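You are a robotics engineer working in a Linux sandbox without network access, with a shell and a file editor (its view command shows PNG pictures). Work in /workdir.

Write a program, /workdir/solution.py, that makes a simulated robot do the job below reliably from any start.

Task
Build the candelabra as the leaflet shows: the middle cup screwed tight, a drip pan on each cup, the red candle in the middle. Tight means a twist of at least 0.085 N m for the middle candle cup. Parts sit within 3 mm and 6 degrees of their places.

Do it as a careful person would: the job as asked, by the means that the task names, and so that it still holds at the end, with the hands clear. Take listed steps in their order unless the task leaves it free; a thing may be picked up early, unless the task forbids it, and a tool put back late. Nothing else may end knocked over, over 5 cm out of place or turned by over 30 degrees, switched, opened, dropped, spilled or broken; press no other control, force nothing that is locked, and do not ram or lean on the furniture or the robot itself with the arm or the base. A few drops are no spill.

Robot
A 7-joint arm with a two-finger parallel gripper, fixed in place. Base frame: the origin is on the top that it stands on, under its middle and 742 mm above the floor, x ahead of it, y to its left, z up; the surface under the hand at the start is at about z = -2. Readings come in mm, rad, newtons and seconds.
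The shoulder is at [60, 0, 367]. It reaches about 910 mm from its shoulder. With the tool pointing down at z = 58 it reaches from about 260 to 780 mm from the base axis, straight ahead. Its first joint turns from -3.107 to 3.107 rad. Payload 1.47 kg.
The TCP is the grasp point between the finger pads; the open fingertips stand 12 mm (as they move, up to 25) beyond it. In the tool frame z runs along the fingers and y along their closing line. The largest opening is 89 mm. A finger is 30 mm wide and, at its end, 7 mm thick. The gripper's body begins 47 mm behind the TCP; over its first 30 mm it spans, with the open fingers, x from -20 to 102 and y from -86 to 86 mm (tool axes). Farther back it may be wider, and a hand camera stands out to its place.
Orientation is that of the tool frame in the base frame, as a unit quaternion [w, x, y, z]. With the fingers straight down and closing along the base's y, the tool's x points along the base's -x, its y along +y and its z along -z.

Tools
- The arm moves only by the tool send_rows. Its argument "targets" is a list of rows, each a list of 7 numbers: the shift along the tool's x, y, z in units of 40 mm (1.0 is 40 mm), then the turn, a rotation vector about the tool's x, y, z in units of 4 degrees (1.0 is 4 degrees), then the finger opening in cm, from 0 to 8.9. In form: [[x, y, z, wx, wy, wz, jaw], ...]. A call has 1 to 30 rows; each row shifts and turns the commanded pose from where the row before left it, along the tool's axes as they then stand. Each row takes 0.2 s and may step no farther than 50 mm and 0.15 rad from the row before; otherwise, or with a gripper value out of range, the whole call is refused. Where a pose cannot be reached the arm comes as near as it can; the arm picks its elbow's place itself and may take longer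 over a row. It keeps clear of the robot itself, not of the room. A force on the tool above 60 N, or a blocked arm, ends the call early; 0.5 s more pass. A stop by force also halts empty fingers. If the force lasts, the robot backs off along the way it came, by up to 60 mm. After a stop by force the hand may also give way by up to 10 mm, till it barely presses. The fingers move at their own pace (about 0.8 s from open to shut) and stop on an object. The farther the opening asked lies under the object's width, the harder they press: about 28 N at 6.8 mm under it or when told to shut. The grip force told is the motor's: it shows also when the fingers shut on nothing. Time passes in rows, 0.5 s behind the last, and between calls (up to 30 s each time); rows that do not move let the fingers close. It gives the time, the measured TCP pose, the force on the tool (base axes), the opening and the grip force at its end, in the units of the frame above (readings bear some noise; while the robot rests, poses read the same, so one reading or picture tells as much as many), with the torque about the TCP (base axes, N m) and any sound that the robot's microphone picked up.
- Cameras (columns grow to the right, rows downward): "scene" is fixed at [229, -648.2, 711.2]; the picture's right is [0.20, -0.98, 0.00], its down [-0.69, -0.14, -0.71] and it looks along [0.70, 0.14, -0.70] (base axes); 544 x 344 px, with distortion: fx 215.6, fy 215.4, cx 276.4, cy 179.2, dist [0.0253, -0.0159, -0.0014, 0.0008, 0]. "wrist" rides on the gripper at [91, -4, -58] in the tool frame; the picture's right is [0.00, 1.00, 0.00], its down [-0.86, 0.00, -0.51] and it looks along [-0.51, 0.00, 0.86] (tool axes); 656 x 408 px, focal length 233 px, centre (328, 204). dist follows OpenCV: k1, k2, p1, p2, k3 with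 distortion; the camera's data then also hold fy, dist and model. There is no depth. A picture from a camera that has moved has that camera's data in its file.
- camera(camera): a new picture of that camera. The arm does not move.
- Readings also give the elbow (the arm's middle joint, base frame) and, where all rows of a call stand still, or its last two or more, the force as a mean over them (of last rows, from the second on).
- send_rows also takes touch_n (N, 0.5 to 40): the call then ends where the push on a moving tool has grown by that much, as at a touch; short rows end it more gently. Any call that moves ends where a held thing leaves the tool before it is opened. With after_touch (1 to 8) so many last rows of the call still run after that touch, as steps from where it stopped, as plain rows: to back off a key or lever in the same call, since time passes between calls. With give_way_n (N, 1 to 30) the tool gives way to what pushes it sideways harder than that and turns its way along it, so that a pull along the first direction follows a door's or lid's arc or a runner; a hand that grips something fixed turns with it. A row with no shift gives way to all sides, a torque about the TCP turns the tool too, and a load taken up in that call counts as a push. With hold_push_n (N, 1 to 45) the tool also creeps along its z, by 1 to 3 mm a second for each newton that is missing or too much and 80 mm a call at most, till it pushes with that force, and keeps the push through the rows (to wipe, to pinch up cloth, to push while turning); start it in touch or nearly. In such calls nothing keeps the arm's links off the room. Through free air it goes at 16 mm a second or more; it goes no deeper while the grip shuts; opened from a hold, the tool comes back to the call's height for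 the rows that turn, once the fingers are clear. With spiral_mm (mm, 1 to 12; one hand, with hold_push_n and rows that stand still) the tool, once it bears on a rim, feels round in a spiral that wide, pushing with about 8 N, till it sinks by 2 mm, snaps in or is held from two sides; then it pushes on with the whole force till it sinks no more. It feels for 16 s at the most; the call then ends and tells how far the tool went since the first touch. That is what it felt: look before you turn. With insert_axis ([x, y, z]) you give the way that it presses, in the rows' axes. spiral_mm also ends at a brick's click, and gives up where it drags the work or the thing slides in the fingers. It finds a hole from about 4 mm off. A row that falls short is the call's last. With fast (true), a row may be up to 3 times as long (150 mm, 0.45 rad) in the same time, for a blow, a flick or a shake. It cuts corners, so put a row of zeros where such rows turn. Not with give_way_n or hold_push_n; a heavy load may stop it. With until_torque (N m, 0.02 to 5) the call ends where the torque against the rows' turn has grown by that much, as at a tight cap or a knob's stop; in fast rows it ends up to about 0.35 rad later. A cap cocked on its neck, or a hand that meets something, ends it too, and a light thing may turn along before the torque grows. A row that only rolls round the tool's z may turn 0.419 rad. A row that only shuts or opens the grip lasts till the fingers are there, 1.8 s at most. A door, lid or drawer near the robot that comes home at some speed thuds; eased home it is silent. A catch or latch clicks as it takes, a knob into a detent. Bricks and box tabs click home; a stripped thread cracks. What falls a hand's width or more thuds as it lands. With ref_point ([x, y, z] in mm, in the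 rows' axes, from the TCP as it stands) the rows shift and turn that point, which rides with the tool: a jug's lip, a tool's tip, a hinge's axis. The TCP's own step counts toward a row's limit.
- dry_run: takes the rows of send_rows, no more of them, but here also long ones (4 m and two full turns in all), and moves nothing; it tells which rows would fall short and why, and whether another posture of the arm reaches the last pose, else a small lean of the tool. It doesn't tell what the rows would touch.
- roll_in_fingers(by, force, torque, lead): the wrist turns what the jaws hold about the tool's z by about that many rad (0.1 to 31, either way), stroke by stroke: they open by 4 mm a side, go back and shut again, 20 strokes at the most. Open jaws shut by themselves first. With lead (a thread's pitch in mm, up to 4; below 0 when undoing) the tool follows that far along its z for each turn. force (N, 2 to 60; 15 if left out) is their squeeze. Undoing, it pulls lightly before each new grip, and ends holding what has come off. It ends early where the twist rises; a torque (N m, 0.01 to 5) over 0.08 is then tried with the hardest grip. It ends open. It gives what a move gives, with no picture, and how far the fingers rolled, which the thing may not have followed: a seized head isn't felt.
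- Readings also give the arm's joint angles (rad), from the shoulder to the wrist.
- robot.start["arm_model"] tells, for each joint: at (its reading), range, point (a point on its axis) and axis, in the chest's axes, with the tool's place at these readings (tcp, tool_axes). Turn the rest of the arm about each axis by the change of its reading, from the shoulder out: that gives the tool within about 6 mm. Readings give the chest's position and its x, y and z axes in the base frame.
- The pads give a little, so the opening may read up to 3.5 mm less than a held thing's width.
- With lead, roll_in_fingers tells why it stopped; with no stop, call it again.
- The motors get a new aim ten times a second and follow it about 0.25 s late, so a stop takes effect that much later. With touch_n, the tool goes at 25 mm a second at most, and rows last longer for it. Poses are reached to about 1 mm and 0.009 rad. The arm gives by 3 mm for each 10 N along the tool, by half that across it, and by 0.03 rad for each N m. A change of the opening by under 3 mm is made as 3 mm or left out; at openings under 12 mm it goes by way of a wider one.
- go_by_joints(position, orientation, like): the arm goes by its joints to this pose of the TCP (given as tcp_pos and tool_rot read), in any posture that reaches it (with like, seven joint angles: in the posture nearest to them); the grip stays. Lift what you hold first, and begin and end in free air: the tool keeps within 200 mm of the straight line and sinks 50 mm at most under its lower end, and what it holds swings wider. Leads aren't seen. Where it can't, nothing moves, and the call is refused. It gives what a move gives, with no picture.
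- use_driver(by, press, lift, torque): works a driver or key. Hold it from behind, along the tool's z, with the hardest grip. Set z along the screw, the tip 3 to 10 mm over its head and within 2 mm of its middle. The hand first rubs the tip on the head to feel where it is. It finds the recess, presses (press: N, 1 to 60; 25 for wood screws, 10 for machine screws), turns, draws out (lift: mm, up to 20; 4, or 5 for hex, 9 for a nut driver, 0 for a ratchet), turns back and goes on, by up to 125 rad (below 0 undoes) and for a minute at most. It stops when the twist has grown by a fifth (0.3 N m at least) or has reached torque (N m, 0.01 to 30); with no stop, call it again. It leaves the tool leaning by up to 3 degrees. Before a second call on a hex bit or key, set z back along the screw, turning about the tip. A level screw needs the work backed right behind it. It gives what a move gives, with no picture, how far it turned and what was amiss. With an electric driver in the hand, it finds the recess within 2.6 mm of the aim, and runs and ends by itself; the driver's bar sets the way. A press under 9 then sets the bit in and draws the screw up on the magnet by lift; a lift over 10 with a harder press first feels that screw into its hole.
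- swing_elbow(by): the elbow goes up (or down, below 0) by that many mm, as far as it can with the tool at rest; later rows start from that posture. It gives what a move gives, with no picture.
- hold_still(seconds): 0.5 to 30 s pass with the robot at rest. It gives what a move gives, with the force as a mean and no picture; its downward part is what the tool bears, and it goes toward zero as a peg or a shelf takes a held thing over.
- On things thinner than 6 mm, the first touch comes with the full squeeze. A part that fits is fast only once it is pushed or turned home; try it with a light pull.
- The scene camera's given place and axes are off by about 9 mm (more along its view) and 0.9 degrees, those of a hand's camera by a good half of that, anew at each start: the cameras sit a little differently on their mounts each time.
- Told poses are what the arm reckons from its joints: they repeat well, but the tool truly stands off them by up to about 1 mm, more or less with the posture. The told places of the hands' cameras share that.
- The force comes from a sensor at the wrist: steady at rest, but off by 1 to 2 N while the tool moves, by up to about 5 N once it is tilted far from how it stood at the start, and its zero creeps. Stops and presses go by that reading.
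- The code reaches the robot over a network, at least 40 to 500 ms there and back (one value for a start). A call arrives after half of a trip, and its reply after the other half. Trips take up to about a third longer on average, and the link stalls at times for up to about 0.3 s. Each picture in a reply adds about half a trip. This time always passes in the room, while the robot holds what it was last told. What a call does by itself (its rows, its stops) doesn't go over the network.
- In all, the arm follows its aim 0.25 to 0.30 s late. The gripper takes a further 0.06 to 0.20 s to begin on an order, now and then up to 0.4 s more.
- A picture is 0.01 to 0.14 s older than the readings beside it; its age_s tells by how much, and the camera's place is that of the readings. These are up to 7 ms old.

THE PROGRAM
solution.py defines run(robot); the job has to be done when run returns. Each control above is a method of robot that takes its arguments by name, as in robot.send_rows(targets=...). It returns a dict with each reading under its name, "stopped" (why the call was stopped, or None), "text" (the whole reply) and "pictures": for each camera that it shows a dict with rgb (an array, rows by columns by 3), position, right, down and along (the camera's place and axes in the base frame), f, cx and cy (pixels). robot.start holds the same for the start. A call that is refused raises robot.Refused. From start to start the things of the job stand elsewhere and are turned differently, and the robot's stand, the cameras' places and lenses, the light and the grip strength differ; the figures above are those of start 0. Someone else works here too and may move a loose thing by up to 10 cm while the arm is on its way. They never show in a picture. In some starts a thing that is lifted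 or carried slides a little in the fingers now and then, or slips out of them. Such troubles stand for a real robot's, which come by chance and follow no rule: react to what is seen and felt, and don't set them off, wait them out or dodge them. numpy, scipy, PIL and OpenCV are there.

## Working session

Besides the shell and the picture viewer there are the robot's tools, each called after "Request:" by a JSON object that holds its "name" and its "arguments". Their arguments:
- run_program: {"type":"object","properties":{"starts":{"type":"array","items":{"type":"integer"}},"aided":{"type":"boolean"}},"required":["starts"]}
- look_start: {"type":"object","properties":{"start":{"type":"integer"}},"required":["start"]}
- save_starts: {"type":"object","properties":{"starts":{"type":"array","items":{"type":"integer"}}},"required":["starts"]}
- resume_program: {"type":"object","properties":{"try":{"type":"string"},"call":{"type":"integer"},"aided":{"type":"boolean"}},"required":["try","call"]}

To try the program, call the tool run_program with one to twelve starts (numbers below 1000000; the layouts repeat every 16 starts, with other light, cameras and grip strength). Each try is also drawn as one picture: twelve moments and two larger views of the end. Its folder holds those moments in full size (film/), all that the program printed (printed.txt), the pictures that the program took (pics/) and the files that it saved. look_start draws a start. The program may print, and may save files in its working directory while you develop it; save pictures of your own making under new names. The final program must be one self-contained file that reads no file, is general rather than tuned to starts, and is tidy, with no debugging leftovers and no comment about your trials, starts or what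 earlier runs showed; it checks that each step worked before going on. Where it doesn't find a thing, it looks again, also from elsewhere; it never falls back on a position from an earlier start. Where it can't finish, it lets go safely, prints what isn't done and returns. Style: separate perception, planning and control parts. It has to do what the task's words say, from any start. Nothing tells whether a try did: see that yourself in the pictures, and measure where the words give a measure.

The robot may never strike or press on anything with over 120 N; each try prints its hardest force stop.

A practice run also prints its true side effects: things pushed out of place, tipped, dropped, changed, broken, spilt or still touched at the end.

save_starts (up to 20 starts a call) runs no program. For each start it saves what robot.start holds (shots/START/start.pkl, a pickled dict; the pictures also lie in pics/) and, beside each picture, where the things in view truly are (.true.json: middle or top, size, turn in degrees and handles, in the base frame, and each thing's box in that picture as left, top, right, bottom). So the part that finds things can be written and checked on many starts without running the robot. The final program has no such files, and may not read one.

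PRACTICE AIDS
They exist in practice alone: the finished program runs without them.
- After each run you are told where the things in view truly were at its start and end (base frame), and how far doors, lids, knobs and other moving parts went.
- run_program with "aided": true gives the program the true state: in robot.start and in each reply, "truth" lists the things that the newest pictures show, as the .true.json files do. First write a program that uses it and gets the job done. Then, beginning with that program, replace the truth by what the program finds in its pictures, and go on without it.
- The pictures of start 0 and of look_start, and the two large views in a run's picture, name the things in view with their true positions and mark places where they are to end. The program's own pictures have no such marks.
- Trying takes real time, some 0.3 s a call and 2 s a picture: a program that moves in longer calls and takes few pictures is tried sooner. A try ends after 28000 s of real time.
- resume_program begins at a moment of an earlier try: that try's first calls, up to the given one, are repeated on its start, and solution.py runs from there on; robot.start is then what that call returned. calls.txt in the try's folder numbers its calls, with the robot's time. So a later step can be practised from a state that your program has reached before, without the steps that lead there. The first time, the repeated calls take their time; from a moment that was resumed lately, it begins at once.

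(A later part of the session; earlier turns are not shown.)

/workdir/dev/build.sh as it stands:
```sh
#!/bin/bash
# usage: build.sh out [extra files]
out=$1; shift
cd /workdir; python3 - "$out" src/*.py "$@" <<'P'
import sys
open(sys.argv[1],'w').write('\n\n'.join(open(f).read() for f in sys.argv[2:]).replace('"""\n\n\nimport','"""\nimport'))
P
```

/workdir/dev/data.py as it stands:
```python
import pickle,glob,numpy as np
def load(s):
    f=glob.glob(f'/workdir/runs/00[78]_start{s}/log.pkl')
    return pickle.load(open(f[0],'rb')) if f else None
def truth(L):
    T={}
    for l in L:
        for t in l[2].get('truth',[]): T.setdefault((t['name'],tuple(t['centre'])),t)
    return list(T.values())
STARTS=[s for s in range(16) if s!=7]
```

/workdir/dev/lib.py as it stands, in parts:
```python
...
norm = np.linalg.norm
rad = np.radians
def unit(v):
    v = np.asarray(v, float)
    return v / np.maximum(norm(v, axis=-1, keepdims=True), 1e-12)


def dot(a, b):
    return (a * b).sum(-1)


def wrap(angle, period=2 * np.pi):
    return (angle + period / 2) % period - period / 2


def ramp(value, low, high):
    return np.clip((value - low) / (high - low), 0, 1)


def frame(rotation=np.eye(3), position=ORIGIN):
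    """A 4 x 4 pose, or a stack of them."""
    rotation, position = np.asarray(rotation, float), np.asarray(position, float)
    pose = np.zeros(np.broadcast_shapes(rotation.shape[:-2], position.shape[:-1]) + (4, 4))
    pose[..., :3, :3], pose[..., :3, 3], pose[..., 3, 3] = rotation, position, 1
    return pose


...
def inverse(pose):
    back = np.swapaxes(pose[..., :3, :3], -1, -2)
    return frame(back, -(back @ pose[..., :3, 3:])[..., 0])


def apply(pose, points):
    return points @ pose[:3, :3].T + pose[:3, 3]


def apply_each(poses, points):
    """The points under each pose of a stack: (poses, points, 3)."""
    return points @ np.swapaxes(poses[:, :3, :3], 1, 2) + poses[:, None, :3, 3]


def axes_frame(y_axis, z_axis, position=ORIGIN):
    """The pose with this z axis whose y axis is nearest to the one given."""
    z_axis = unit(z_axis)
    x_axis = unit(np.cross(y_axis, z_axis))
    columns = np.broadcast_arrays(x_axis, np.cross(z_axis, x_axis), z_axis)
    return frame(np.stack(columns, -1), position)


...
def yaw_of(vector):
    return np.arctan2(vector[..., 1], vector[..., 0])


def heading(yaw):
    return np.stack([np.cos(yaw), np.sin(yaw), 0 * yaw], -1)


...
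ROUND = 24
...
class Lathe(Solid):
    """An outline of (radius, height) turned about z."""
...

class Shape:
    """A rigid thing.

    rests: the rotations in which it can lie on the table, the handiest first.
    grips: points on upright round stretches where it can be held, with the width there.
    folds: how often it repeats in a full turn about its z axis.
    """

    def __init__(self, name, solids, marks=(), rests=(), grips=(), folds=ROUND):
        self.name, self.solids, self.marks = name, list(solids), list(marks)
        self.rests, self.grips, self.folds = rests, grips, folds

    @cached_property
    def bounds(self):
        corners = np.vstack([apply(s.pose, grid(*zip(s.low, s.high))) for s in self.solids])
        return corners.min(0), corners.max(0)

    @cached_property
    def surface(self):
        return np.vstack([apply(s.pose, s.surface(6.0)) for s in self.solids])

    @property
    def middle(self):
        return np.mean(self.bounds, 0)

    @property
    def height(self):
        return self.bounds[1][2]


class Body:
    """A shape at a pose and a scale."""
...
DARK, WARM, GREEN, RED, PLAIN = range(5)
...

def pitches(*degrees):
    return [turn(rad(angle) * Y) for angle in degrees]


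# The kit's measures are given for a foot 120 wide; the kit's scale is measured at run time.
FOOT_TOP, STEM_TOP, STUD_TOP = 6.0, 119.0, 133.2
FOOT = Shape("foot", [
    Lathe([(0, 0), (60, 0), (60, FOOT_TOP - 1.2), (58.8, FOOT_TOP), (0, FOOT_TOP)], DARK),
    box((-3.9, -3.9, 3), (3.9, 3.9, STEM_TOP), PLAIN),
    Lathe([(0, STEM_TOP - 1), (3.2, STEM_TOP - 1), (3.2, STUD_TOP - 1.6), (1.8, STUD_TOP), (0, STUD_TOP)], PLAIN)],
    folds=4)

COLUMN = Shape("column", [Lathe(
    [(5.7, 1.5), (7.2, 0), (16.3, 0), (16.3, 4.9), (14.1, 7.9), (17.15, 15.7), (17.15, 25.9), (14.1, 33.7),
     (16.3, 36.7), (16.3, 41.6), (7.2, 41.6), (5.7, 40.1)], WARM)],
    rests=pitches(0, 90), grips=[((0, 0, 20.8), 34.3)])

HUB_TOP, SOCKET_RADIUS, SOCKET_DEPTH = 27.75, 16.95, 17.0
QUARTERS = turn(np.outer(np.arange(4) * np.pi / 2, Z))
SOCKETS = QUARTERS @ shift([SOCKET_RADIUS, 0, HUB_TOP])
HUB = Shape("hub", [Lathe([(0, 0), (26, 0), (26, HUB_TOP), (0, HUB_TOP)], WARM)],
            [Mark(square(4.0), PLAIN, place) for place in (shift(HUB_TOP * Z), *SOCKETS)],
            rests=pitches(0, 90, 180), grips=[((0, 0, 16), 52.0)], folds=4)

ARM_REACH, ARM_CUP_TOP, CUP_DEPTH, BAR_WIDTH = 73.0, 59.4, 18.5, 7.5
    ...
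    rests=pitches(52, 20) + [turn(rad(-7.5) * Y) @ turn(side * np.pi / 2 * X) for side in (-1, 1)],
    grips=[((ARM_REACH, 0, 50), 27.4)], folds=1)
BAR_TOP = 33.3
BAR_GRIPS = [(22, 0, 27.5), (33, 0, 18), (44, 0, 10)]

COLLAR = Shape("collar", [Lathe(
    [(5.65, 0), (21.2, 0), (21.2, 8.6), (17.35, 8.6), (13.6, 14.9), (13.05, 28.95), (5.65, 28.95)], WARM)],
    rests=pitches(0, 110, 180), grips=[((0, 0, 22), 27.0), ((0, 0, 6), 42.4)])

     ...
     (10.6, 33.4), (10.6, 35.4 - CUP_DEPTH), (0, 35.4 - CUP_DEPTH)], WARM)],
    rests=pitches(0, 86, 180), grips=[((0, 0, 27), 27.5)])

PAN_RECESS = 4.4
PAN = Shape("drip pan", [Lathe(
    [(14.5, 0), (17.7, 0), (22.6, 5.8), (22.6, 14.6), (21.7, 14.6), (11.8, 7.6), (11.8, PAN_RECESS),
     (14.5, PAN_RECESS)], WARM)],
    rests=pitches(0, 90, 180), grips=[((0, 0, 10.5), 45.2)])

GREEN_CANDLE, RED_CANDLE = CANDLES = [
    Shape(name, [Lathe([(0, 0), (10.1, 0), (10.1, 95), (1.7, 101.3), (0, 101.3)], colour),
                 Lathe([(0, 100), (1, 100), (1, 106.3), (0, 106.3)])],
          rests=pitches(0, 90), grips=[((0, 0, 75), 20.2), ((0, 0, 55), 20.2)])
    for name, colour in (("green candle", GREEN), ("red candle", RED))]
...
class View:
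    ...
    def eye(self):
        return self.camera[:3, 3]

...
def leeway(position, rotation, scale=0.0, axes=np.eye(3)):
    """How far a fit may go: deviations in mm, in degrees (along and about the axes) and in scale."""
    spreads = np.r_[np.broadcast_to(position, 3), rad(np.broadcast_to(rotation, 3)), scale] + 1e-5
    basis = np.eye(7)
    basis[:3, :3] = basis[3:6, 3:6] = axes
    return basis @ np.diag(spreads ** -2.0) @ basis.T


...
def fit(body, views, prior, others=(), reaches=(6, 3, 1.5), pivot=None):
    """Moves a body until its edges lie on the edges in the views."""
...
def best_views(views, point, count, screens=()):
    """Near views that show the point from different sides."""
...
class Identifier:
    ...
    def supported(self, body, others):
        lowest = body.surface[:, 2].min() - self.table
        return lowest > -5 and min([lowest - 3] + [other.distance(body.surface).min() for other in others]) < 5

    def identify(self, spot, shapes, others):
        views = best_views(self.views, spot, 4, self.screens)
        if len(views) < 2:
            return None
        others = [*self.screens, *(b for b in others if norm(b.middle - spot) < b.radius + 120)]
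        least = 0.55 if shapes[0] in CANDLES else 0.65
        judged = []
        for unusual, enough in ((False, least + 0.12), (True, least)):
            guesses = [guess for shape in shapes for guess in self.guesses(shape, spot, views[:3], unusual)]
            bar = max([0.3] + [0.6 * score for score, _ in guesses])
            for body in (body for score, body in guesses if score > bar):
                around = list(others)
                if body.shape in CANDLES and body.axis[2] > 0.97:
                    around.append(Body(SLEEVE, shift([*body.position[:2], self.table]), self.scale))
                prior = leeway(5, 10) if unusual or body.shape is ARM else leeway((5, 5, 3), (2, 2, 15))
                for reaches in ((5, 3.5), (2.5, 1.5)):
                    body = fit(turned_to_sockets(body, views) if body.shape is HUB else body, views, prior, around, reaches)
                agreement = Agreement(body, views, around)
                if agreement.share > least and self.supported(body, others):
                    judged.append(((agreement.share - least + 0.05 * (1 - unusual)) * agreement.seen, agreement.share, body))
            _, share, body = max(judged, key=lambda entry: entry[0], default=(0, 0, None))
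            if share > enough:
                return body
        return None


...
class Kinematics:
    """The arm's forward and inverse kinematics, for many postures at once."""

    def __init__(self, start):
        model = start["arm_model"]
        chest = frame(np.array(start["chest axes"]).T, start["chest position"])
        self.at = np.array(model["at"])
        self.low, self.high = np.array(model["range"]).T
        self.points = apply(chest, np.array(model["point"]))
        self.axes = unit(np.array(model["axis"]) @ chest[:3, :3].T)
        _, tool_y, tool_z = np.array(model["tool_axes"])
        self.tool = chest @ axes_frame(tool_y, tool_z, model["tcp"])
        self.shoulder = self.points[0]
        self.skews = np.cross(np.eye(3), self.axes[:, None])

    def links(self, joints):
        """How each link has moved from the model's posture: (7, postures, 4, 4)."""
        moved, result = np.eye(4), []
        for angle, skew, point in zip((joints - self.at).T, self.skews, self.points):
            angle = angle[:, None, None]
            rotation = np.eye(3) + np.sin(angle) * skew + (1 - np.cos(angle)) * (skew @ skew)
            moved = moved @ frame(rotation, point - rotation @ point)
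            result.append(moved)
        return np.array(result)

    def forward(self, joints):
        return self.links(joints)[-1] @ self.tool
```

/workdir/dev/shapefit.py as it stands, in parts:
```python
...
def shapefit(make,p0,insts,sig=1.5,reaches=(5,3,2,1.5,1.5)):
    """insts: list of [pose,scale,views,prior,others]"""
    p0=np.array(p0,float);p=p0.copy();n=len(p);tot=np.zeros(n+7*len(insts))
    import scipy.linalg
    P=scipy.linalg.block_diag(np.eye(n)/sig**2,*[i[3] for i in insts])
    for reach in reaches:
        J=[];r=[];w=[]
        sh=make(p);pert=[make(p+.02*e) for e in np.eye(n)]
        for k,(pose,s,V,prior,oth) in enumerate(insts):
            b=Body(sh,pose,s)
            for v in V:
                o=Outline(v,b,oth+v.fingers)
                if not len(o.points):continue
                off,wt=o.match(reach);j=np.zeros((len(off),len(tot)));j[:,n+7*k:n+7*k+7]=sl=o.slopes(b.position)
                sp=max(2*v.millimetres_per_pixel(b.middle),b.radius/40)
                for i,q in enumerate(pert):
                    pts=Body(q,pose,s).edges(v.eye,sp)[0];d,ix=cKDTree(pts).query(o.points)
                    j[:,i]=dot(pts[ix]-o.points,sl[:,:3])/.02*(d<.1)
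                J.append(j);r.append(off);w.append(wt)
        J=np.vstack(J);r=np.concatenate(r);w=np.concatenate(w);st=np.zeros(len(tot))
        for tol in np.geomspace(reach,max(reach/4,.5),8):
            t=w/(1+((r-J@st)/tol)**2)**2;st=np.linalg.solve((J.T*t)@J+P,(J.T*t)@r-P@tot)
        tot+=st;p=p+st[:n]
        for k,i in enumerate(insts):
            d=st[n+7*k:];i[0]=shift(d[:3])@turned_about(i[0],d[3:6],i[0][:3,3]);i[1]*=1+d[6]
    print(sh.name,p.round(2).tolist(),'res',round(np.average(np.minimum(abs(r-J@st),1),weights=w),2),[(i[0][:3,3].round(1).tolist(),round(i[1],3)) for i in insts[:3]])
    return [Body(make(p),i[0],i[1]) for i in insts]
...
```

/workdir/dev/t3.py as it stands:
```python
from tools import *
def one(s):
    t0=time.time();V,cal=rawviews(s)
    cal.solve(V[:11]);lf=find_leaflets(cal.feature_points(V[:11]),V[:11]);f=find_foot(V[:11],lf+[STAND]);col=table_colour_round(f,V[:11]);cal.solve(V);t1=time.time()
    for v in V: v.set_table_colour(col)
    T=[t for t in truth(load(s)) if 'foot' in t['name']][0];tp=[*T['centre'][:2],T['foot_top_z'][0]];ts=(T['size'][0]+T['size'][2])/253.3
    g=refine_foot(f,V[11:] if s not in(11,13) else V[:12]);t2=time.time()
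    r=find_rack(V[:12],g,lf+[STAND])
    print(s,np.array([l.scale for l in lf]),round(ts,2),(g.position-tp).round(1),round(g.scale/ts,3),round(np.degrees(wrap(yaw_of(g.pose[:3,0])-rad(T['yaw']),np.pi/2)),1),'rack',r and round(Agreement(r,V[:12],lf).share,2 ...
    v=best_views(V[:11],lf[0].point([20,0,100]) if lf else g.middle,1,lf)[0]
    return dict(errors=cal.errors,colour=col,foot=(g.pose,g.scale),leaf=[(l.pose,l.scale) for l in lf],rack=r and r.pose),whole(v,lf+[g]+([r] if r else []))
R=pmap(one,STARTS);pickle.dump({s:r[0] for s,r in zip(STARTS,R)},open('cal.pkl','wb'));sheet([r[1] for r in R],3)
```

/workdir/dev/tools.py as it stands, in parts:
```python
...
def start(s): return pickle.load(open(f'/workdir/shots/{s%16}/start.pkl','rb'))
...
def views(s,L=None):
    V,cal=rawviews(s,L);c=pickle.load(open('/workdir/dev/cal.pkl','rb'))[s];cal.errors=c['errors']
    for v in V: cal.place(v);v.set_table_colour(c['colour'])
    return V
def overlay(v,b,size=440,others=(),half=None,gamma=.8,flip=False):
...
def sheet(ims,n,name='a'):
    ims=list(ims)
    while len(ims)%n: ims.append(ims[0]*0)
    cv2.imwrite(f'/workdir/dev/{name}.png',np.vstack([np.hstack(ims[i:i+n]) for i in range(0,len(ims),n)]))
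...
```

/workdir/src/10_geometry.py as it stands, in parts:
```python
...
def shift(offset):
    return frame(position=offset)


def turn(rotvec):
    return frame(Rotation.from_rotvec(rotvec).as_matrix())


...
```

```bash
cd /workdir/dev && python3 - <<'E'
from tools import *
for s in (0,12):
    for t in start(s).get('truth',[]) or truth(load(s)):
        print({k:v for k,v in t.items() if k!='box'})
    break
E
```

```text
{'name': 'candelabra foot', 'centre': [608.0, -259.0, 72.0], 'size': [134.0, 134.0, 149.0], 'yaw': 98.0, 'tilt': 0, 'foot_top_z': [-2.0, 147.0]}
{'name': 'wooden column', 'centre': [750.0, -273.0, 21.0], 'size': [38.0, 38.0, 46.0], 'yaw': -53.0, 'tilt': 0, 'foot_top_z': [-2.0, 44.0]}
{'name': 'brass hub', 'centre': [492.0, -137.0, 14.0], 'size': [58.0, 58.0, 31.0], 'yaw': 52.0, 'tilt': 0, 'foot_top_z': [-2.0, 29.0]}
{'name': 'candle arm', 'centre': [414.0, -546.0, 32.0], 'size': [102.0, 31.0, 67.0], 'yaw': -28.0, 'tilt': 52, 'foot_top_z': [-29.0, 93.0]}
{'name': 'candle arm', 'centre': [427.0, -265.0, 32.0], 'size': [102.0, 31.0, 67.0], 'yaw': 136.0, 'tilt': 52, 'foot_top_z': [-29.0, 93.0]}
{'name': 'candle arm', 'centre': [610.0, -512.0, 32.0], 'size': [102.0, 31.0, 67.0], 'yaw': -119.0, 'tilt': 52, 'foot_top_z': [-29.0, 93.0]}
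{'name': 'candle arm', 'centre': [316.0, -330.0, 9.0], 'size': [102.0, 31.0, 67.0], 'yaw': -24.0, 'tilt': 90, 'foot_top_z': [-13.0, 31.0]}
{'name': 'flanged wooden collar', 'centre': [532.0, -56.0, 14.0], 'size': [47.0, 47.0, 32.0], 'yaw': 117.0, 'tilt': 0, 'foot_top_z': [-2.0, 30.0]}
{'name': 'drip pan', 'centre': [646.0, -373.0, 6.0], 'size': [51.0, 51.0, 16.0], 'yaw': -23.0, 'tilt': 0, 'foot_top_z': [-2.0, 14.0]}
{'name': 'green candle', 'centre': [692.0, 51.0, 63.0], 'size': [23.0, 23.0, 119.0], 'yaw': 101.0, 'tilt': 0, 'foot_top_z': [3.0, 122.0]}
{'name': 'drip pan', 'centre': [827.0, -171.0, 6.0], 'size': [51.0, 51.0, 16.0], 'yaw': 19.0, 'tilt': 0, 'foot_top_z': [-2.0, 14.0]}
{'name': 'green candle', 'centre': [720.0, 92.0, 63.0], 'size': [23.0, 23.0, 119.0], 'yaw': 177.0, 'tilt': 0, 'foot_top_z': [3.0, 122.0]}
{'name': 'drip pan', 'centre': [883.0, -49.0, 6.0], 'size': [51.0, 51.0, 16.0], 'yaw': 131.0, 'tilt': 0, 'foot_top_z': [-2.0, 14.0]}
{'name': 'green candle', 'centre': [748.0, 133.0, 63.0], 'size': [23.0, 23.0, 119.0], 'yaw': -75.0, 'tilt': 0, 'foot_top_z': [3.0, 122.0]}
{'name': 'drip pan', 'centre': [710.0, -140.0, 6.0], 'size': [51.0, 51.0, 16.0], 'yaw': 162.0, 'tilt': 0, 'foot_top_z': [-2.0, 14.0]}
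{'name': 'green candle', 'centre': [636.0, -31.0, 63.0], 'size': [23.0, 23.0, 119.0], 'yaw': -93.0, 'tilt': 0, 'foot_top_z': [3.0, 122.0]}
```

```bash
cd /workdir/dev && sed -i 's/oth+v.fingers/oth/' shapefit.py && tail -14 shapefit.py && cat > sf3.py <<'E'
from shapefit import *
C=pickle.load(open('cal.pkl','rb'))
def foot(p):
    R,b,c,w,h,rs,ht=p
    return Shape('foot',[Lathe([(0,0),(R,0),(R,b-c),(R-c,b),(0,b)],DARK),box((-w,-w,3),(w,w,h),PLAIN),Lathe([(0,h-1),(rs,h-1),(rs,ht-1.6),(rs-1.4,ht),(0,ht)],PLAIN)])
def pan(p):
    a,h,c,d,e,b,a0=p
    return Shape('pan',[Lathe([(14.5,0),(a0,0),(a,b),(a,h),(c,h),(d,e),(d,4.4),(14.5,4.4)],WARM)])
F=[];CA=[];PA=[];out=[]
for st in (0,1,2,3,4,6,8,9,10,12,14,15):
    VV=views(st);T=truth(load(st));f=[t for t in T if 'foot' in t['name']][0]
    sc=np.mean([f['size'][0]/120,f['size'][2]/133.2]+[t['size'][2]/106.3 for t in T if t['name']=='green candle'][:1])
    tz=np.mean([t['foot_top_z'][0] for t in T if t['tilt']==0 and 'candle' not in t['name']])
    F.append([shift([*f['centre'][:2],tz])@turn(rad(f['yaw'])*Z),sc,VV[11:],leeway((3,3,.3),(0,0,.3),.002),[]])
    for t in T:
        if t['name']=='green candle' and len(CA)<40:
            p=np.array([*t['centre'][:2],tz+4.4*sc]);CA.append([shift(p),sc,best_views(VV,p+60*Z,3),leeway((3,3,.3),1,.002),[Body(SLEEVE,shift(p-4.4*Z),sc)]])
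        if t['name']=='drip pan':
            p=np.array([*t['centre'][:2],tz]);vv=[v for v in best_views(VV,p,4) if norm(v.eye-p)<330]
            if len(vv)>1: PA.append([shift(p),sc,vv,leeway((3,3,.3),0,.002),[]])
print(len(CA),len(PA))
B=shapefit(foot,[60,6,1.2,3.9,119,3.2,133.2],F,reaches=(3,2,1.5,1.5));out+=[overlay(F[i][2][j],B[i],380) for i,j in((0,0),(3,2),(5,5))]
B=shapefit(candle,[10.1,97,1.7,104],CA,reaches=(4,3,2,1.5));out+=[overlay(CA[i][2][0],B[i],380,CA[i][4]) for i in(0,9,18)]
B=shapefit(pan,[22.6,14.6,21.7,11.8,7.6,5.8,17.7],PA,reaches=(3,2,1.5));out+=[overlay(PA[i][2][0],B[i],380) for i in(0,5,10)]
sheet(out,3)
E
time python3 sf3.py
```

```text
        for i in show: out.append(overlay(VV[i],b,380,oth,flip=True))
        return b
    do(column,[16.2,5,13.5,7.5,17,16,41.4,5.6],shift([407,-6,-1]),g('column'))
    do(collar,[21.1,6.7,17.3,13.5,15,12.7,28.8,5.6],shift([557,-158,-1]),g('collar'))
    do(pan,[22.8,14.4,21.7,11.3,7.5,22.8],shift([604,148,-1]),g('pan'))
    do(cup,[11.3,12,13.9,15,35.6,11.3],shift([494,233,13])@turn(rad(81)*Z)@turn(rad(83)*Y)@shift(-17.8*Z),g('cup'),leeway(3,5),show=(0,1,3))
    do(hub,[26.1,27.8,17.5,4,4],shift([649,40,-1])@turn(rad(-76)*Z),[v for v in V+V0[11:] if any(t['name']=='brass hub' and t['centre'][0]==649 for t in v.truth) and norm(v.eye-[649,40,0])<330 and v.shows(v.project(np.array([649,40,10.])),40)])
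    do(arm,[7.2,7.2,30.5,20,29.6,23,38,12.5,50.6,8,63.6,13,72,23.5,73.3,38,11,41,13.9,60,11.3],shift([587,-344,30])@turn(rad(161)*Z)@turn(rad(52)*Y)@shift([-41.6,0,-30]),g('arm'),leeway(3,5),show=(0,1,2,3))
    Tb=shift([280,137,-1])@turn(rad(-44.3)*Z)
    b=do(block,[113,20,27],Tb,g('candle')+g('column')+V0[:3],sig=8,reaches=(14,10,5,3,2),show=(2,))
    do(candle,[10,93,6,99.5],shift([280,137,3.5]),g('candle'),leeway((3,3,0),1),[b],show=(1,))
    do(foot,[4,58,6,3.6,121,3.3,133.3],shift([558,-4,-1])@turn(rad(-127)*Z),g('foot')+V0[11:],show=(0,))
    do(rack,[200,-22,75,6,11,35,44,56,11,50],shift([718,-111,-1])@turn(rad(-53)*Z),g('rack')+V0[6:9]+g('collar'),leeway((9,9,0),(0,0,5)),sig=8,reaches=(10,8,5,3,2,1.5),show=(0,1))
    sheet(out,5)
40 19
foot [59.59, 6.0, 1.2, 3.88, 117.83, 3.0, 133.43] res 0.32 [([608.7, -259.1, -2.0], np.float64(1.115)), ([508.0, -60.9, -6.0], np.float64(0.969)), ([324.6, -273.3, -3.0], np.float64(0.963))]
candle [10.08, 101.6, 2.17, 105.13] res 0.3 [([691.6, 50.5, 2.9], np.float64(1.118)), ([721.2, 92.0, 2.9], np.float64(1.118)), ([748.0, 134.5, 2.9], np.float64(1.118))]
pan [22.6, 13.83, 22.5, 11.74, 6.72, 4.82, 16.96] res 0.44 [([646.1, -373.7, -1.5], np.float64(1.119)), ([710.3, -139.9, -1.7], np.float64(1.118)), ([422.7, 79.8, -5.9], np.float64(0.968))]
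real	0m12.477s
user	0m11.140s
sys	0m1.262s
```

View /workdir/dev/a.png

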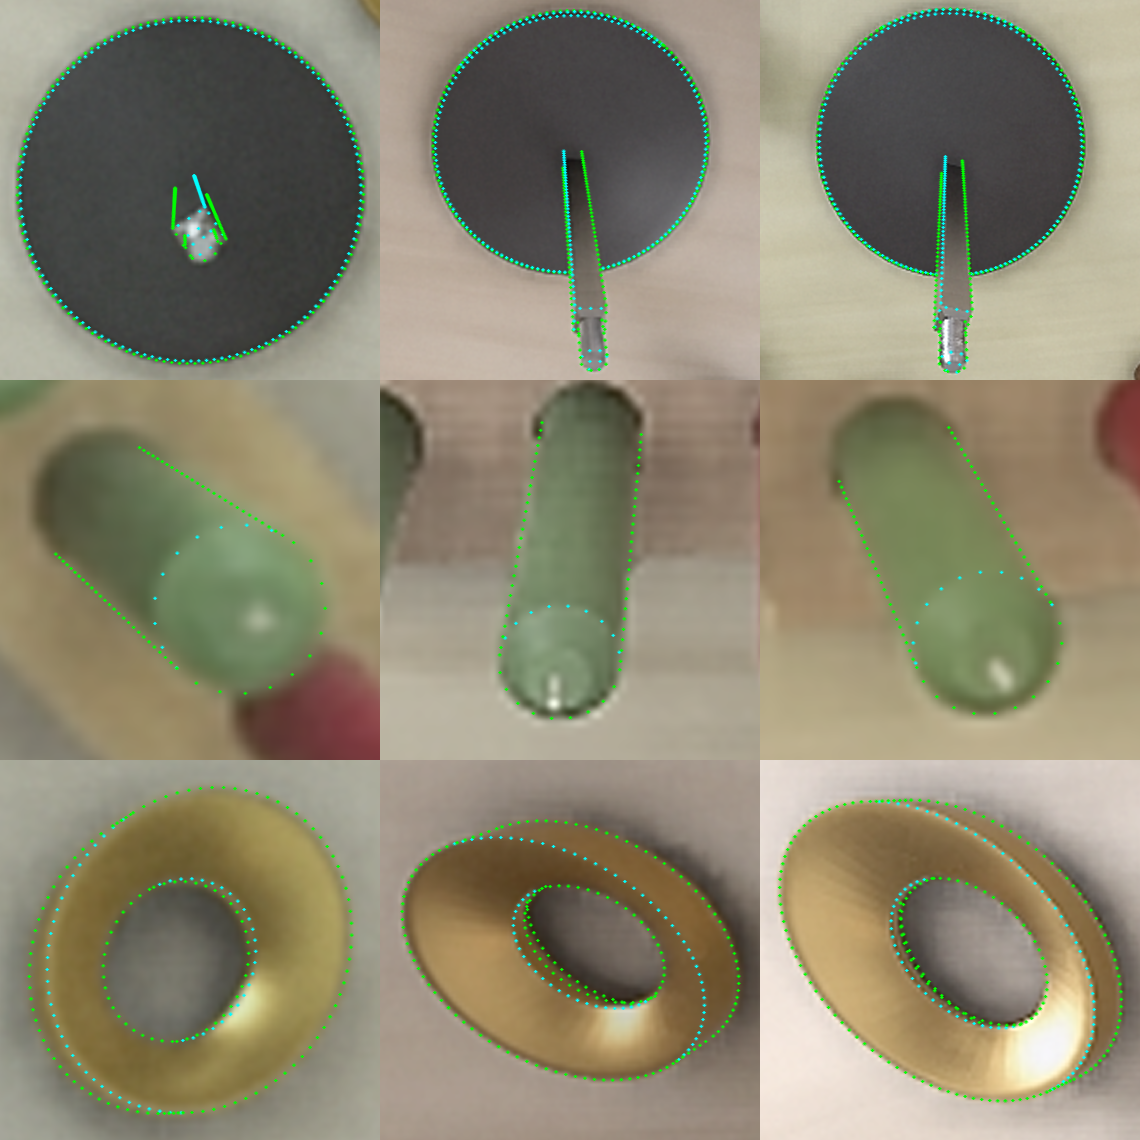

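```bash
cd /workdir/dev && python3 - <<'E'
from tools import *
for s in STARTS:
    T=truth(load(s));d={}
    for t in T: d.setdefault(t['name'],t)
    sc=(d['candelabra foot']['size'][0]+d['candelabra foot']['size'][2])/253.3
    print(s,round(sc,3),{k[:9]:(np.array(t['size'])/sc).round(1)[[0,2]].tolist() for k,t in d.items() if 'green' in k or 'pan' in k or 'red' in k or 'cup' in k}, d.get('green candle',{}).get('foot_top_z'),d['candelabra foot']['foot_top_z'])
L=pickle.load(open('../runs/009_start12/log.pkl','rb'));V=[v for v in views(12,L) if v.tag=='candle']
sh=Shape('c',[Lathe([(0,0),(10.1,0),(10.1,101),(2,105),(0,105)],GREEN)])
b=fit(Body(sh,shift([280,137,3.6]),1.007),V,leeway((3,3,0),1))
sheet([overlay(v,b,400,flip=True) for v in V[:3]],3)
E
```

```text
0 1.117 {'drip pan': [45.6, 14.3], 'green can': [20.6, 106.5]} [3.0, 122.0] [-2.0, 147.0]
1 0.967 {'drip pan': [45.5, 14.5], 'green can': [20.7, 106.5]} [-1.0, 102.0] [-6.0, 123.0]
2 0.967 {'drip pan': [45.5, 14.5], 'green can': [20.7, 105.5]} [1.0, 104.0] [-3.0, 125.0]
3 1.034 {'drip pan': [45.4, 14.5], 'green can': [20.3, 106.3]} [-1.0, 109.0] [-6.0, 132.0]
4 1.015 {'drip pan': [45.3, 14.8], 'green can': [20.7, 106.4]} [1.0, 109.0] [-4.0, 132.0]
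5 0.959 {'drip pan': [45.9, 14.6], 'green can': [20.8, 106.3]} [-4.0, 99.0] [-8.0, 120.0]
6 0.995 {'drip pan': [45.2, 14.1], 'green can': [20.1, 106.5]} [5.0, 110.0] [0.0, 133.0]
8 1.086 {'drip pan': [45.1, 14.7], 'green can': [20.3, 106.8]} [1.0, 117.0] [-4.0, 141.0]
9 0.967 {'drip pan': [45.5, 14.5], 'green can': [20.7, 106.5]} [-3.0, 101.0] [-7.0, 122.0]
10 1.05 {'drip pan': [45.7, 14.3], 'green can': [20.9, 106.7]} [-3.0, 109.0] [-8.0, 133.0]
11 1.026 {'drip pan': [45.8, 14.6], 'green can': [20.5, 106.2]} [4.0, 113.0] [-1.0, 136.0]
12 1.007 {'drip pan': [45.7, 14.9], 'green can': [20.9, 106.3]} [4.0, 111.0] [-1.0, 133.0]
13 1.026 {'drip pan': [45.8, 14.6], 'green can': [20.5, 106.2]} [-3.0, 106.0] [-8.0, 129.0]
14 1.117 {'drip pan': [45.6, 14.3], 'green can': [20.6, 106.5]} [4.0, 123.0] [-1.0, 148.0]
15 1.034 {'drip pan': [45.4, 14.5], 'green can': [20.3, 106.3]} [-4.0, 107.0] [-9.0, 130.0]
```

View /workdir/dev/a.png

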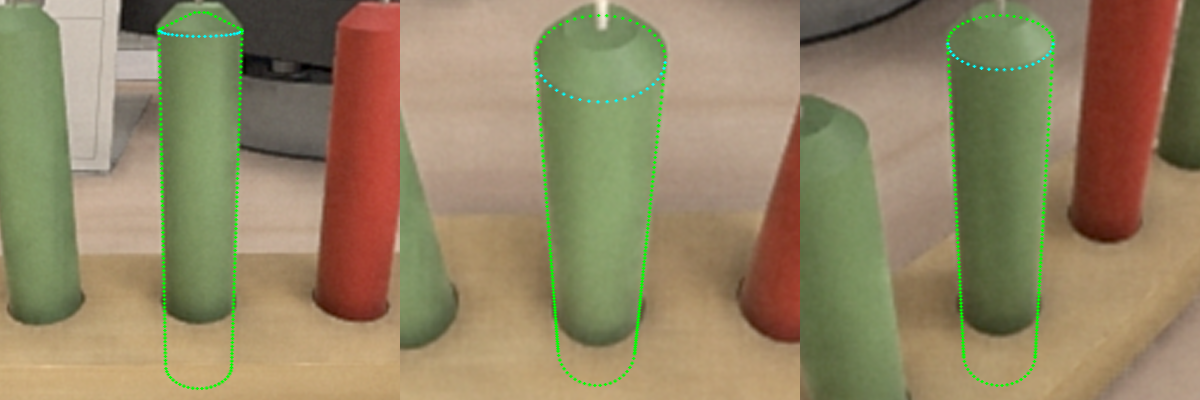

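```bash
cd /workdir && python3 - <<'E'
import re
p='src/22_parts.py';s=open(p).read()
s=s.replace("6.0, 119.0, 133.2","6.0, 118.0, 133.3")
s=s.replace("[(0, 0), (60, 0), (60, FOOT_TOP - 1.2), (58.8, FOOT_TOP), (0, FOOT_TOP)]","[(0, 0), (59.6, 0), (59.6, FOOT_TOP - 1.2), (58.4, FOOT_TOP), (0, FOOT_TOP)]")
s=s.replace("(3.2, STEM_TOP - 1), (3.2, STUD_TOP - 1.6), (1.8, STUD_TOP)","(3, STEM_TOP - 1), (3, STUD_TOP - 1.6), (1.6, STUD_TOP)")
s=s.replace("""[(14.5, 0), (17.7, 0), (22.6, 5.8), (22.6, 14.6), (21.7, 14.6), (11.8, 7.6), (11.8, PAN_RECESS),
     (14.5, PAN_RECESS)]""","""[(14.5, 0), (17.3, 0), (22.65, 5.2), (22.65, 14.2), (11.75, 7.0), (11.75, PAN_RECESS), (14.5, PAN_RECESS)]""")
s=s.replace("""Shape(name, [Lathe([(0, 0), (10.1, 0), (10.1, 95), (1.7, 101.3), (0, 101.3)], colour),
                 Lathe([(0, 100), (1, 100), (1, 106.3), (0, 106.3)])],""","""Shape(name, [Lathe([(0, 0), (10.1, 0), (10.1, 100.6), (5.8, 106.4), (0, 106.4)], colour)],""")
open(p,'w').write(s)
p='src/34_search.py';s=open(p).read()
s=s.replace("self.supported(body, others)","self.supported(body, around)")
open(p,'w').write(s)
E
sed -i '/foot=foot.at(shift(-1.5/d' dev/t7.py; dev/build.sh dev/lib.py; cd dev; python3 t3.py; python3 t7.py; python3 - <<'E'
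from tools import *
for s in range(16):
    st=start(s);print(s,st['tcp_pos'],st['tool_rot'],st['joint angles'])
K=Kinematics(start(0));print(K.points,K.axes,K.at,K.tool)
E
```

```text
1 [1.02] 0.97 [0.  0.2 1.8] 1.004 -1.2 rack 0.76 t 4 1 1
0 [1.14] 1.12 [ 0.8 -0.1  1.8] 0.998 -0.1 rack 0.71 t 6 1 1
2 [1.1  1.12] 0.97 [-0.4 -0.3  2. ] 0.997 -1.4 rack 0.75 t 4 1 1
3 [1.12] 1.03 [0.4 0.  1.7] 1.003 -2.1 rack 0.68 t 4 1 1
4 [1.17] 1.01 [-0.5 -0.6  2. ] 1.001 0.2 rack 0.79 t 5 1 1
5 [] 0.96 [-0.4 -0.5  1.1] 1.004 0.2 rack 0.71 t 4 1 1
6 [1.09] 0.99 [-0.  -0.6  1.9] 1.002 0.1 rack 0.69 t 4 1 1
8 [0.99] 1.09 [-0.4  0.4  2.1] 1.002 0.4 rack 0.69 t 4 1 1
10 [1.16] 1.05 [ 0.1 -0.3  2.1] 1.004 0.5 rack 0.75 t 3 1 1
9 [1.1] 0.97 [-0.7  0.4  1.5] 1.003 1.0 rack 0.69 t 4 1 1
11 [1.09 1.09] 1.03 [-0.6  0.9  1.3] 1.004 -2.8 rack 0.79 t 4 1 1
12 [1.04] 1.01 [-0.5 -0.3  1.9] 0.999 0.0 rack 0.65 t 5 1 1
13 [1.12] 1.03 [0.7 0.4 1. ] 1.003 1.9 rack 0.76 t 4 1 1
14 [1.1] 1.12 [-0.1 -0.3  2. ] 0.999 -0.2 rack 0.74 t 4 1 2
15 [1.09] 1.03 [-0.  -0.   1.4] 1.004 -0.7 rack 0.69 t 5 1 1
0 [1, 1, 4, 1, 1, 5, 4, 1] un 8 22 []
1 [1, 1, 4, 1, 1, 5, 4, 1] un 9 22 []
2 [1, 1, 4, 1, 1, 5, 4, 1] un 3 17 []
3 [1, 1, 4, 1, 1, 5, 4, 1] un 10 20 []
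4 [1, 1, 4, 1, 1, 5, 4, 1] un 3 18 [('green candle', [399.0, -7.0, 55.0], 0, 'green candle', 4, 1.0)]
5 [1, 1, 4, 1, 1, 4, 1, 1] un 7 16 [('green candle', [135.0, 261.0, 48.0], 0, 'none', 43), ('green candle', [92.0, 262.0, 48.0], 0, 'none', 60)]
6 [1, 1, 4, 1, 1, 5, 4, 0] un 1 15 []
8 [1, 1, 4, 1, 1, 5, 4, 1] un 6 18 []
10 [1, 1, 4, 1, 1, 5, 1, 1] un 2 13 [('green candle', [152.0, 278.0, 53.0], 0, 'none', 6), ('green candle', [106.0, 274.0, 53.0], 0, 'none', 37)]
9 [1, 1, 4, 1, 1, 5, 4, 1] un 8 18 []
12 [1, 1, 4, 1, 1, 5, 4, 1] un 4 17 []
11 [1, 1, 4, 1, 1, 5, 4, 1] un 5 20 []
13 [1, 1, 4, 1, 1, 4, 3, 1] un 4 16 [('green candle', [107.0, 291.0, 51.0], 0, 'green candle', 25, -0.7), ('drip pan', [44.0, 501.0, -1.0], 0, 'none', 14)]
14 [1, 1, 4, 1, 1, 5, 4, 1] un 3 16 []
15 [1, 1, 4, 1, 1, 5, 4, 1] un 7 22 []
0 [424.6, -183.4, 338.9] [0.0, 0.0, 1.0, 0.0] [-1.063, -0.25, 0.552, 2.227, 0.143, 1.133, 2.555]
1 [291.5, 216.3, 277.8] [0.0, 0.0, 1.0, 0.0] [0.77, -0.471, -0.016, 2.635, -0.009, 0.977, -2.382]
2 [351.9, -274.8, 306.0] [-0.001, 0.0, 1.0, 0.001] [-0.873, -0.204, 0.112, 2.32, 0.026, 1.028, 2.365]
3 [319.6, 256.9, 234.9] [0.0, 0.0, 1.0, 0.0] [0.684, -0.215, 0.096, 2.555, 0.028, 0.801, -2.384]
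4 [394.9, -353.0, 336.8] [0.0, -0.001, 1.0, 0.0] [-0.822, 0.051, 0.01, 1.953, 0.0, 1.138, 2.328]
5 [287.6, 240.9, 299.9] [0.0, 0.0, 1.0, 0.0] [0.759, -0.447, 0.052, 2.55, 0.026, 1.037, -2.349]
6 [294.8, 415.0, 305.5] [0.0, 0.0, 1.0, 0.0] [0.955, 0.045, 0.103, 2.053, -0.005, 1.044, -2.08]
7 [282.5, -230.4, 284.6] [0.0, 0.0, 1.0, 0.0] [-0.901, -0.469, 0.093, 2.613, 0.051, 0.998, 2.297]
8 [150.0, 24.3, 188.3] [0.003, 0.972, 0.154, -0.178] [0.15, -1.023, 0.101, 3.157, 0.093, 1.363, -0.162]
9 [308.6, 417.7, 311.5] [-0.001, 0.002, 1.0, 0.002] [0.911, 0.068, 0.126, 2.007, -0.007, 1.065, -2.1]
10 [156.4, 449.6, 294.6] [0.0, 0.0, 1.0, 0.0] [1.253, 0.003, 0.106, 2.135, 0.0, 1.004, -1.782]
11 [457.1, 247.4, 304.9] [0.0, 0.0, 1.0, 0.0] [0.435, 0.017, 0.124, 2.087, -0.002, 1.037, -2.583]
12 [435.7, -154.8, 300.3] [0.001, 0.0, 1.0, -0.001] [-0.864, -0.201, 0.454, 2.314, 0.101, 1.009, 2.669]
13 [123.4, 420.0, 272.0] [0.0, 0.0, 1.0, 0.001] [1.316, -0.082, 0.103, 2.299, 0.01, 0.923, -1.728]
14 [345.4, 374.5, 324.8] [0.001, 0.0, 1.0, 0.0] [0.817, 0.007, 0.103, 2.04, -0.002, 1.094, -2.22]
15 [528.2, -82.2, 246.4] [0.001, 0.001, 1.0, 0.0] [-1.491, 0.768, 1.529, 2.086, -0.85, 1.18, -2.71]
[[  60.      0.01  367.1 ]
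 [  60.      0.01  367.1 ]
 [  24.79   63.2   651.1 ]
 [  69.9    38.71  662.1 ]
 [ 361.51 -141.56  586.  ]
 [ 361.51 -141.56  586.  ]
 [ 424.82 -183.56  488.9 ]] [[ 0.    0.    1.  ]
 [ 0.87  0.49  0.  ]
 [-0.12  0.22  0.97]
 [ 0.5   0.86 -0.13]
 [ 0.75 -0.5  -0.43]
 [ 0.55  0.83  0.  ]
 [-0.    0.   -1.  ]] [-1.06 -0.25  0.55  2.23  0.14  1.13  2.56] [[  -1.     -0.     -0.    424.72]
 [  -0.      1.      0.   -183.56]
 [   0.      0.     -1.    339.1 ]
 [   0.      0.      0.      1.  ]]
```

```bash
cd /workdir
python3 - <<'E'
p='src/22_parts.py';s=open(p).read()
s=s.replace("6.0, 118.0, 133.3","7.8, 118.0, 133.3")
s=s.replace('''def pitches(*degrees):
    return [turn(rad(angle) * Y) for angle in degrees]
''','''def pitches(*degrees):
    return [turn(rad(angle) * Y) for angle in degrees]


def spins(count):
    return turn(np.outer(np.arange(count) * 2 * np.pi / count, Z))


def round_grips(point, width, cost=0.0, folds=ROUND):
    """The grips round an upright cylinder that the part's symmetry does not repeat."""
    return [Grip(shift(point) @ spin, width, cost) for spin in spins(ROUND)[:ROUND // folds]]


def end_grips(height, radius):
    """The grips on both ends of a round part that lies on its side."""
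    place = shift([radius, 0, height / 2]) @ axes_frame(Z, X)
    return [Grip(place @ spin, height, 1.0) for spin in spins(2)]


def bar_grips(x, z, slope, cost):
    """The grips on an arm's square bar where it has this slope: by its flat sides, or across them."""
    place = shift([x, 0, z]) @ turn(rad(90 - slope) * Y)
    return [Grip(place @ spin, BAR_WIDTH - 0.6 * (side % 2), cost + 1.5 * (side % 2)) for side, spin in enumerate(spins(4))]
''')
s=s.replace("grips=[((0, 0, 20.8), 34.3)])","grips=round_grips(22 * Z, 34.3) + end_grips(41.6, 8))")
s=s.replace("""QUARTERS = turn(np.outer(np.arange(4) * np.pi / 2, Z))
SOCKETS = QUARTERS @""","SOCKETS = spins(4) @")
s=s.replace("grips=[((0, 0, 16), 52.0)], folds=4)","grips=round_grips(19 * Z, 52, folds=4), folds=4)")
s=s.replace("""    grips=[((ARM_REACH, 0, 50), 27.4)], folds=1)
BAR_TOP = 33.3
BAR_GRIPS = [(22, 0, 27.5), (33, 0, 18), (44, 0, 10)]
""","""    grips=[*bar_grips(14, 29.9, 0, 0), *bar_grips(33, 17.6, -53, 0.4), *bar_grips(67, 18.2, 54, 1.5),
           *round_grips((ARM_REACH, 0, 50), 27.4, 1.2, 1)], folds=1)
BAR_TOP = 33.3
""")
s=s.replace("grips=[((0, 0, 22), 27.0), ((0, 0, 6), 42.4)])","grips=round_grips(22 * Z, 26.8) + round_grips(5 * Z, 42.4, 0.5))")
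s=s.replace("grips=[((0, 0, 27), 27.5)])","grips=round_grips(26 * Z, 27.5) + end_grips(35.4, 4))")
s=s.replace("grips=[((0, 0, 10.5), 45.2)])","grips=round_grips(10 * Z, 45.3))")
s=s.replace("grips=[((0, 0, 75), 20.2), ((0, 0, 55), 20.2)])","grips=round_grips(80 * Z, 20.2) + round_grips(58 * Z, 20.2, 0.1))")
open(p,'w').write(s)
p='src/20_solids.py';s=open(p).read()
s=s.replace('''class Shape:
    """A rigid thing.

    rests: the rotations in which it can lie on the table, the handiest first.
    grips: points on upright round stretches where it can be held, with the width there.
''','''class Grip:
    """Where a part can be held: the fingers close along the y axis of this place, to this width."""

    def __init__(self, place, width, cost):
        self.place, self.width, self.cost = place, width, cost


class Shape:
    """A rigid thing.

    rests: the rotations in which it can lie on the table, the handiest first.
''')
open(p,'w').write(s)
E
cat > src/40_kinematics.py <<'E'
# =====================================================================================
# Planning
# =====================================================================================

DOWN = turn(np.pi * X)


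def leaning(azimuth, lean, roll=0.0):
    """The tool pointing down and leaning outward; at no roll its camera is on the outer side."""
    about = np.multiply.outer
    return turn(about(azimuth, Z)) @ turn(about(lean, -Y)) @ turn(about(roll, Z)) @ DOWN


class Kinematics:
    """The arm's forward and inverse kinematics, for many postures at once."""

    LEVER = 200.0
    STRAIGHTEST_ELBOW = 0.62

    def __init__(self, start):
        model = start["arm_model"]
        chest = frame(np.array(start["chest axes"]).T, start["chest position"])
        self.at = np.array(model["at"])
        self.low, self.high = (np.array(model["range"]) + [0.08, -0.08]).T
        self.low[3] = self.STRAIGHTEST_ELBOW
        self.points = apply(chest, np.array(model["point"]))
        self.axes = unit(np.array(model["axis"]) @ chest[:3, :3].T)
        _, tool_y, tool_z = np.array(model["tool_axes"])
        self.tool = chest @ axes_frame(tool_y, tool_z, model["tcp"])
        self.shoulder = self.points[0]
        self.skews = np.cross(np.eye(3), self.axes[:, None])

    def azimuth(self, point):
        return yaw_of(point - self.shoulder)

    def radius(self, point):
        return norm((point - self.shoulder)[..., :2], axis=-1)

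    def links(self, joints):
        """How each link has moved from the model's posture: (7, postures, 4, 4)."""
        moved, result = np.eye(4), []
        for angle, skew, point in zip((joints - self.at).T, self.skews, self.points):
            angle = angle[:, None, None]
            rotation = np.eye(3) + np.sin(angle) * skew + (1 - np.cos(angle)) * (skew @ skew)
            moved = moved @ frame(rotation, point - rotation @ point)
            result.append(moved)
        return np.array(result)

    def forward(self, joints):
        return self.links(joints)[-1] @ self.tool

    def jacobians(self, links):
        axes = np.einsum("jnab,jb->nja", links[..., :3, :3], self.axes)
        points = np.einsum("jnab,jb->nja", links[..., :3, :], np.c_[self.points, np.ones(7)])
        tcp = (links[-1] @ self.tool)[:, None, :3, 3]
        return np.swapaxes(np.concatenate([np.cross(axes, tcp - points) / self.LEVER, axes], 2), 1, 2)

    def first_guess(self, poses):
        wrist = apply_each(poses, apply(inverse(self.tool), self.points[[5]]))[:, 0]
        flange = poses[:, :3, 3] - 250 * poses[:, :3, 2]
        joints = np.tile([0, 0.3, 0, 1.8, 0, 0.8, 0], (len(poses), 1))
        joints[:, 0] = self.azimuth(flange)
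        rest = inverse(self.forward(joints)) @ poses
        joints[:, 6] = np.arctan2(rest[:, 1, 0] - rest[:, 0, 1], rest[:, 0, 0] + rest[:, 1, 1])
        return joints

    def solve(self, poses, joints=None, rounds=18):
        """Postures with the elbow up that come nearest to the poses, and which of them get there."""
        joints = self.first_guess(poses) if joints is None else np.broadcast_to(joints, (len(poses), 7))
        for number in range(rounds):
            links = self.links(joints)
            tool, jacobian = links[-1] @ self.tool, self.jacobians(links)
            error = np.c_[(poses - tool)[:, :3, 3] / self.LEVER,
                          np.cross(tool[:, :3, :3], poses[:, :3, :3], axis=1).sum(2) / 2]
            drift = -joints * [0, 0, 0.5, 0, 0.05, 0, 0] * (number < rounds - 5)
            square = jacobian @ np.swapaxes(jacobian, 1, 2) + (2e-4 + 0.05 * dot(error, error))[:, None, None] * np.eye(6)
            effort = np.linalg.solve(square, error[..., None] - jacobian @ drift[..., None])
            step = drift + (jacobian * effort).sum(1)
            joints = joints + step / np.maximum(abs(step).max(1, keepdims=True) / 0.5, 1)
            joints[:, 6] = wrap(joints[:, 6])
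            joints[:, :6] = joints[:, :6].clip(self.low[:6], self.high[:6])
        return joints, (norm(error, axis=1) < 2e-3) & (abs(joints[:, 6]) < self.high[6])

    def strain(self, joints):
        """How awkward the postures are: near a joint's end, or near to losing a direction of motion."""
        weakest = np.linalg.svd(self.jacobians(self.links(joints)), compute_uv=False)[:, -1]
        room = np.minimum(joints - self.low, self.high - joints)
        return ramp(weakest, 0.3, 0.05) ** 2 + (ramp(room, 0.3, 0) ** 2).sum(1) + 0.05 * abs(joints[:, [4, 6]]).sum(1)

    def balls(self, joints):
        """Balls that enclose the elbow, the forearm and the wrist: their centres and radii."""
        links = self.links(joints)
        across = np.array([[-1], [0], [1]])
        elbow = self.points[3] + 35 * across * self.axes[3]
        forearm = self.points[4] - np.outer(np.arange(40, 341, 30), self.axes[4])
        wrist = self.points[5] + 45 * across * self.axes[5]
        centres = np.hstack([apply_each(links[3], np.vstack([elbow, forearm])), apply_each(links[4], wrist)])
        return centres, np.repeat([62, 50, 50], [len(elbow), len(forearm), len(wrist)])
E
sed -i '/^        wrist = apply_each(poses, apply(inverse(self.tool)/d' src/40_kinematics.py
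dev/build.sh dev/lib.py; cd dev; python3 - <<'E'
from tools import *
K=Kinematics(start(0));r=np.random.default_rng(0)
n=1000
az=r.uniform(-1.3,1.5,n);R=r.uniform(250,850,n)
P=turn(np.outer(r.uniform(0,7,n),Z))@leaning(az*0,r.uniform(0,1,n),r.uniform(-3,3,n));P[:,:3,3]=R[:,None]*heading(az)+[60,0,40]
for rounds in (12,18,30,80):
    t=time.time();q,ok=K.solve(P,rounds=rounds);print(rounds,ok.mean(),time.time()-t,abs(q[ok,2]).mean(),abs(q[ok,2]).max(),abs(q[ok,4]).max(),(q[ok,5]<0).mean())
for lean in (0,20,30,40,50,60):
    rr=np.arange(150,950,5.);P=np.tile(leaning(0.,rad(lean)),(len(rr),1,1));P[:,:3,3]=np.outer(rr,X)+[60,0,25]
    q,ok=K.solve(P);st=K.strain(q);print(lean,rr[ok].min(),rr[ok].max(),rr[ok&(st<.5)].max(),q[ok][-1])
E
```

```text
12 0.712 0.05518674850463867 0.18202692546590188 1.0779565093318528 2.5977489838158587 0.23174157303370788
18 0.713 0.08286666870117188 0.12189518889361453 1.0731193176254012 2.593663865150092 0.2300140252454418
30 0.714 0.12830781936645508 0.07728650174274151 0.9494273027411594 2.5936352063695254 0.23249299719887956
80 0.713 0.3241128921508789 0.05618742537322062 0.9463715610866658 2.593632765029608 0.2314165497896213
0 205.0 710.0 705.0 [-0.    1.37  0.    0.71  0.    1.06 -0.  ]
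20 235.0 785.0 775.0 [-0.    1.47  0.    0.65  0.    0.67 -0.  ]
30 220.0 810.0 805.0 [-0.    1.5   0.    0.68  0.    0.43 -0.  ]
40 290.0 825.0 820.0 [-0.    1.54  0.    0.72  0.    0.18 -0.  ]
50 160.0 835.0 830.0 [-0.    1.65  0.    0.64  0.   -0.02 -0.  ]
60 440.0 830.0 820.0 [-0.    1.72  0.    0.64 -0.   -0.26  0.  ]
```

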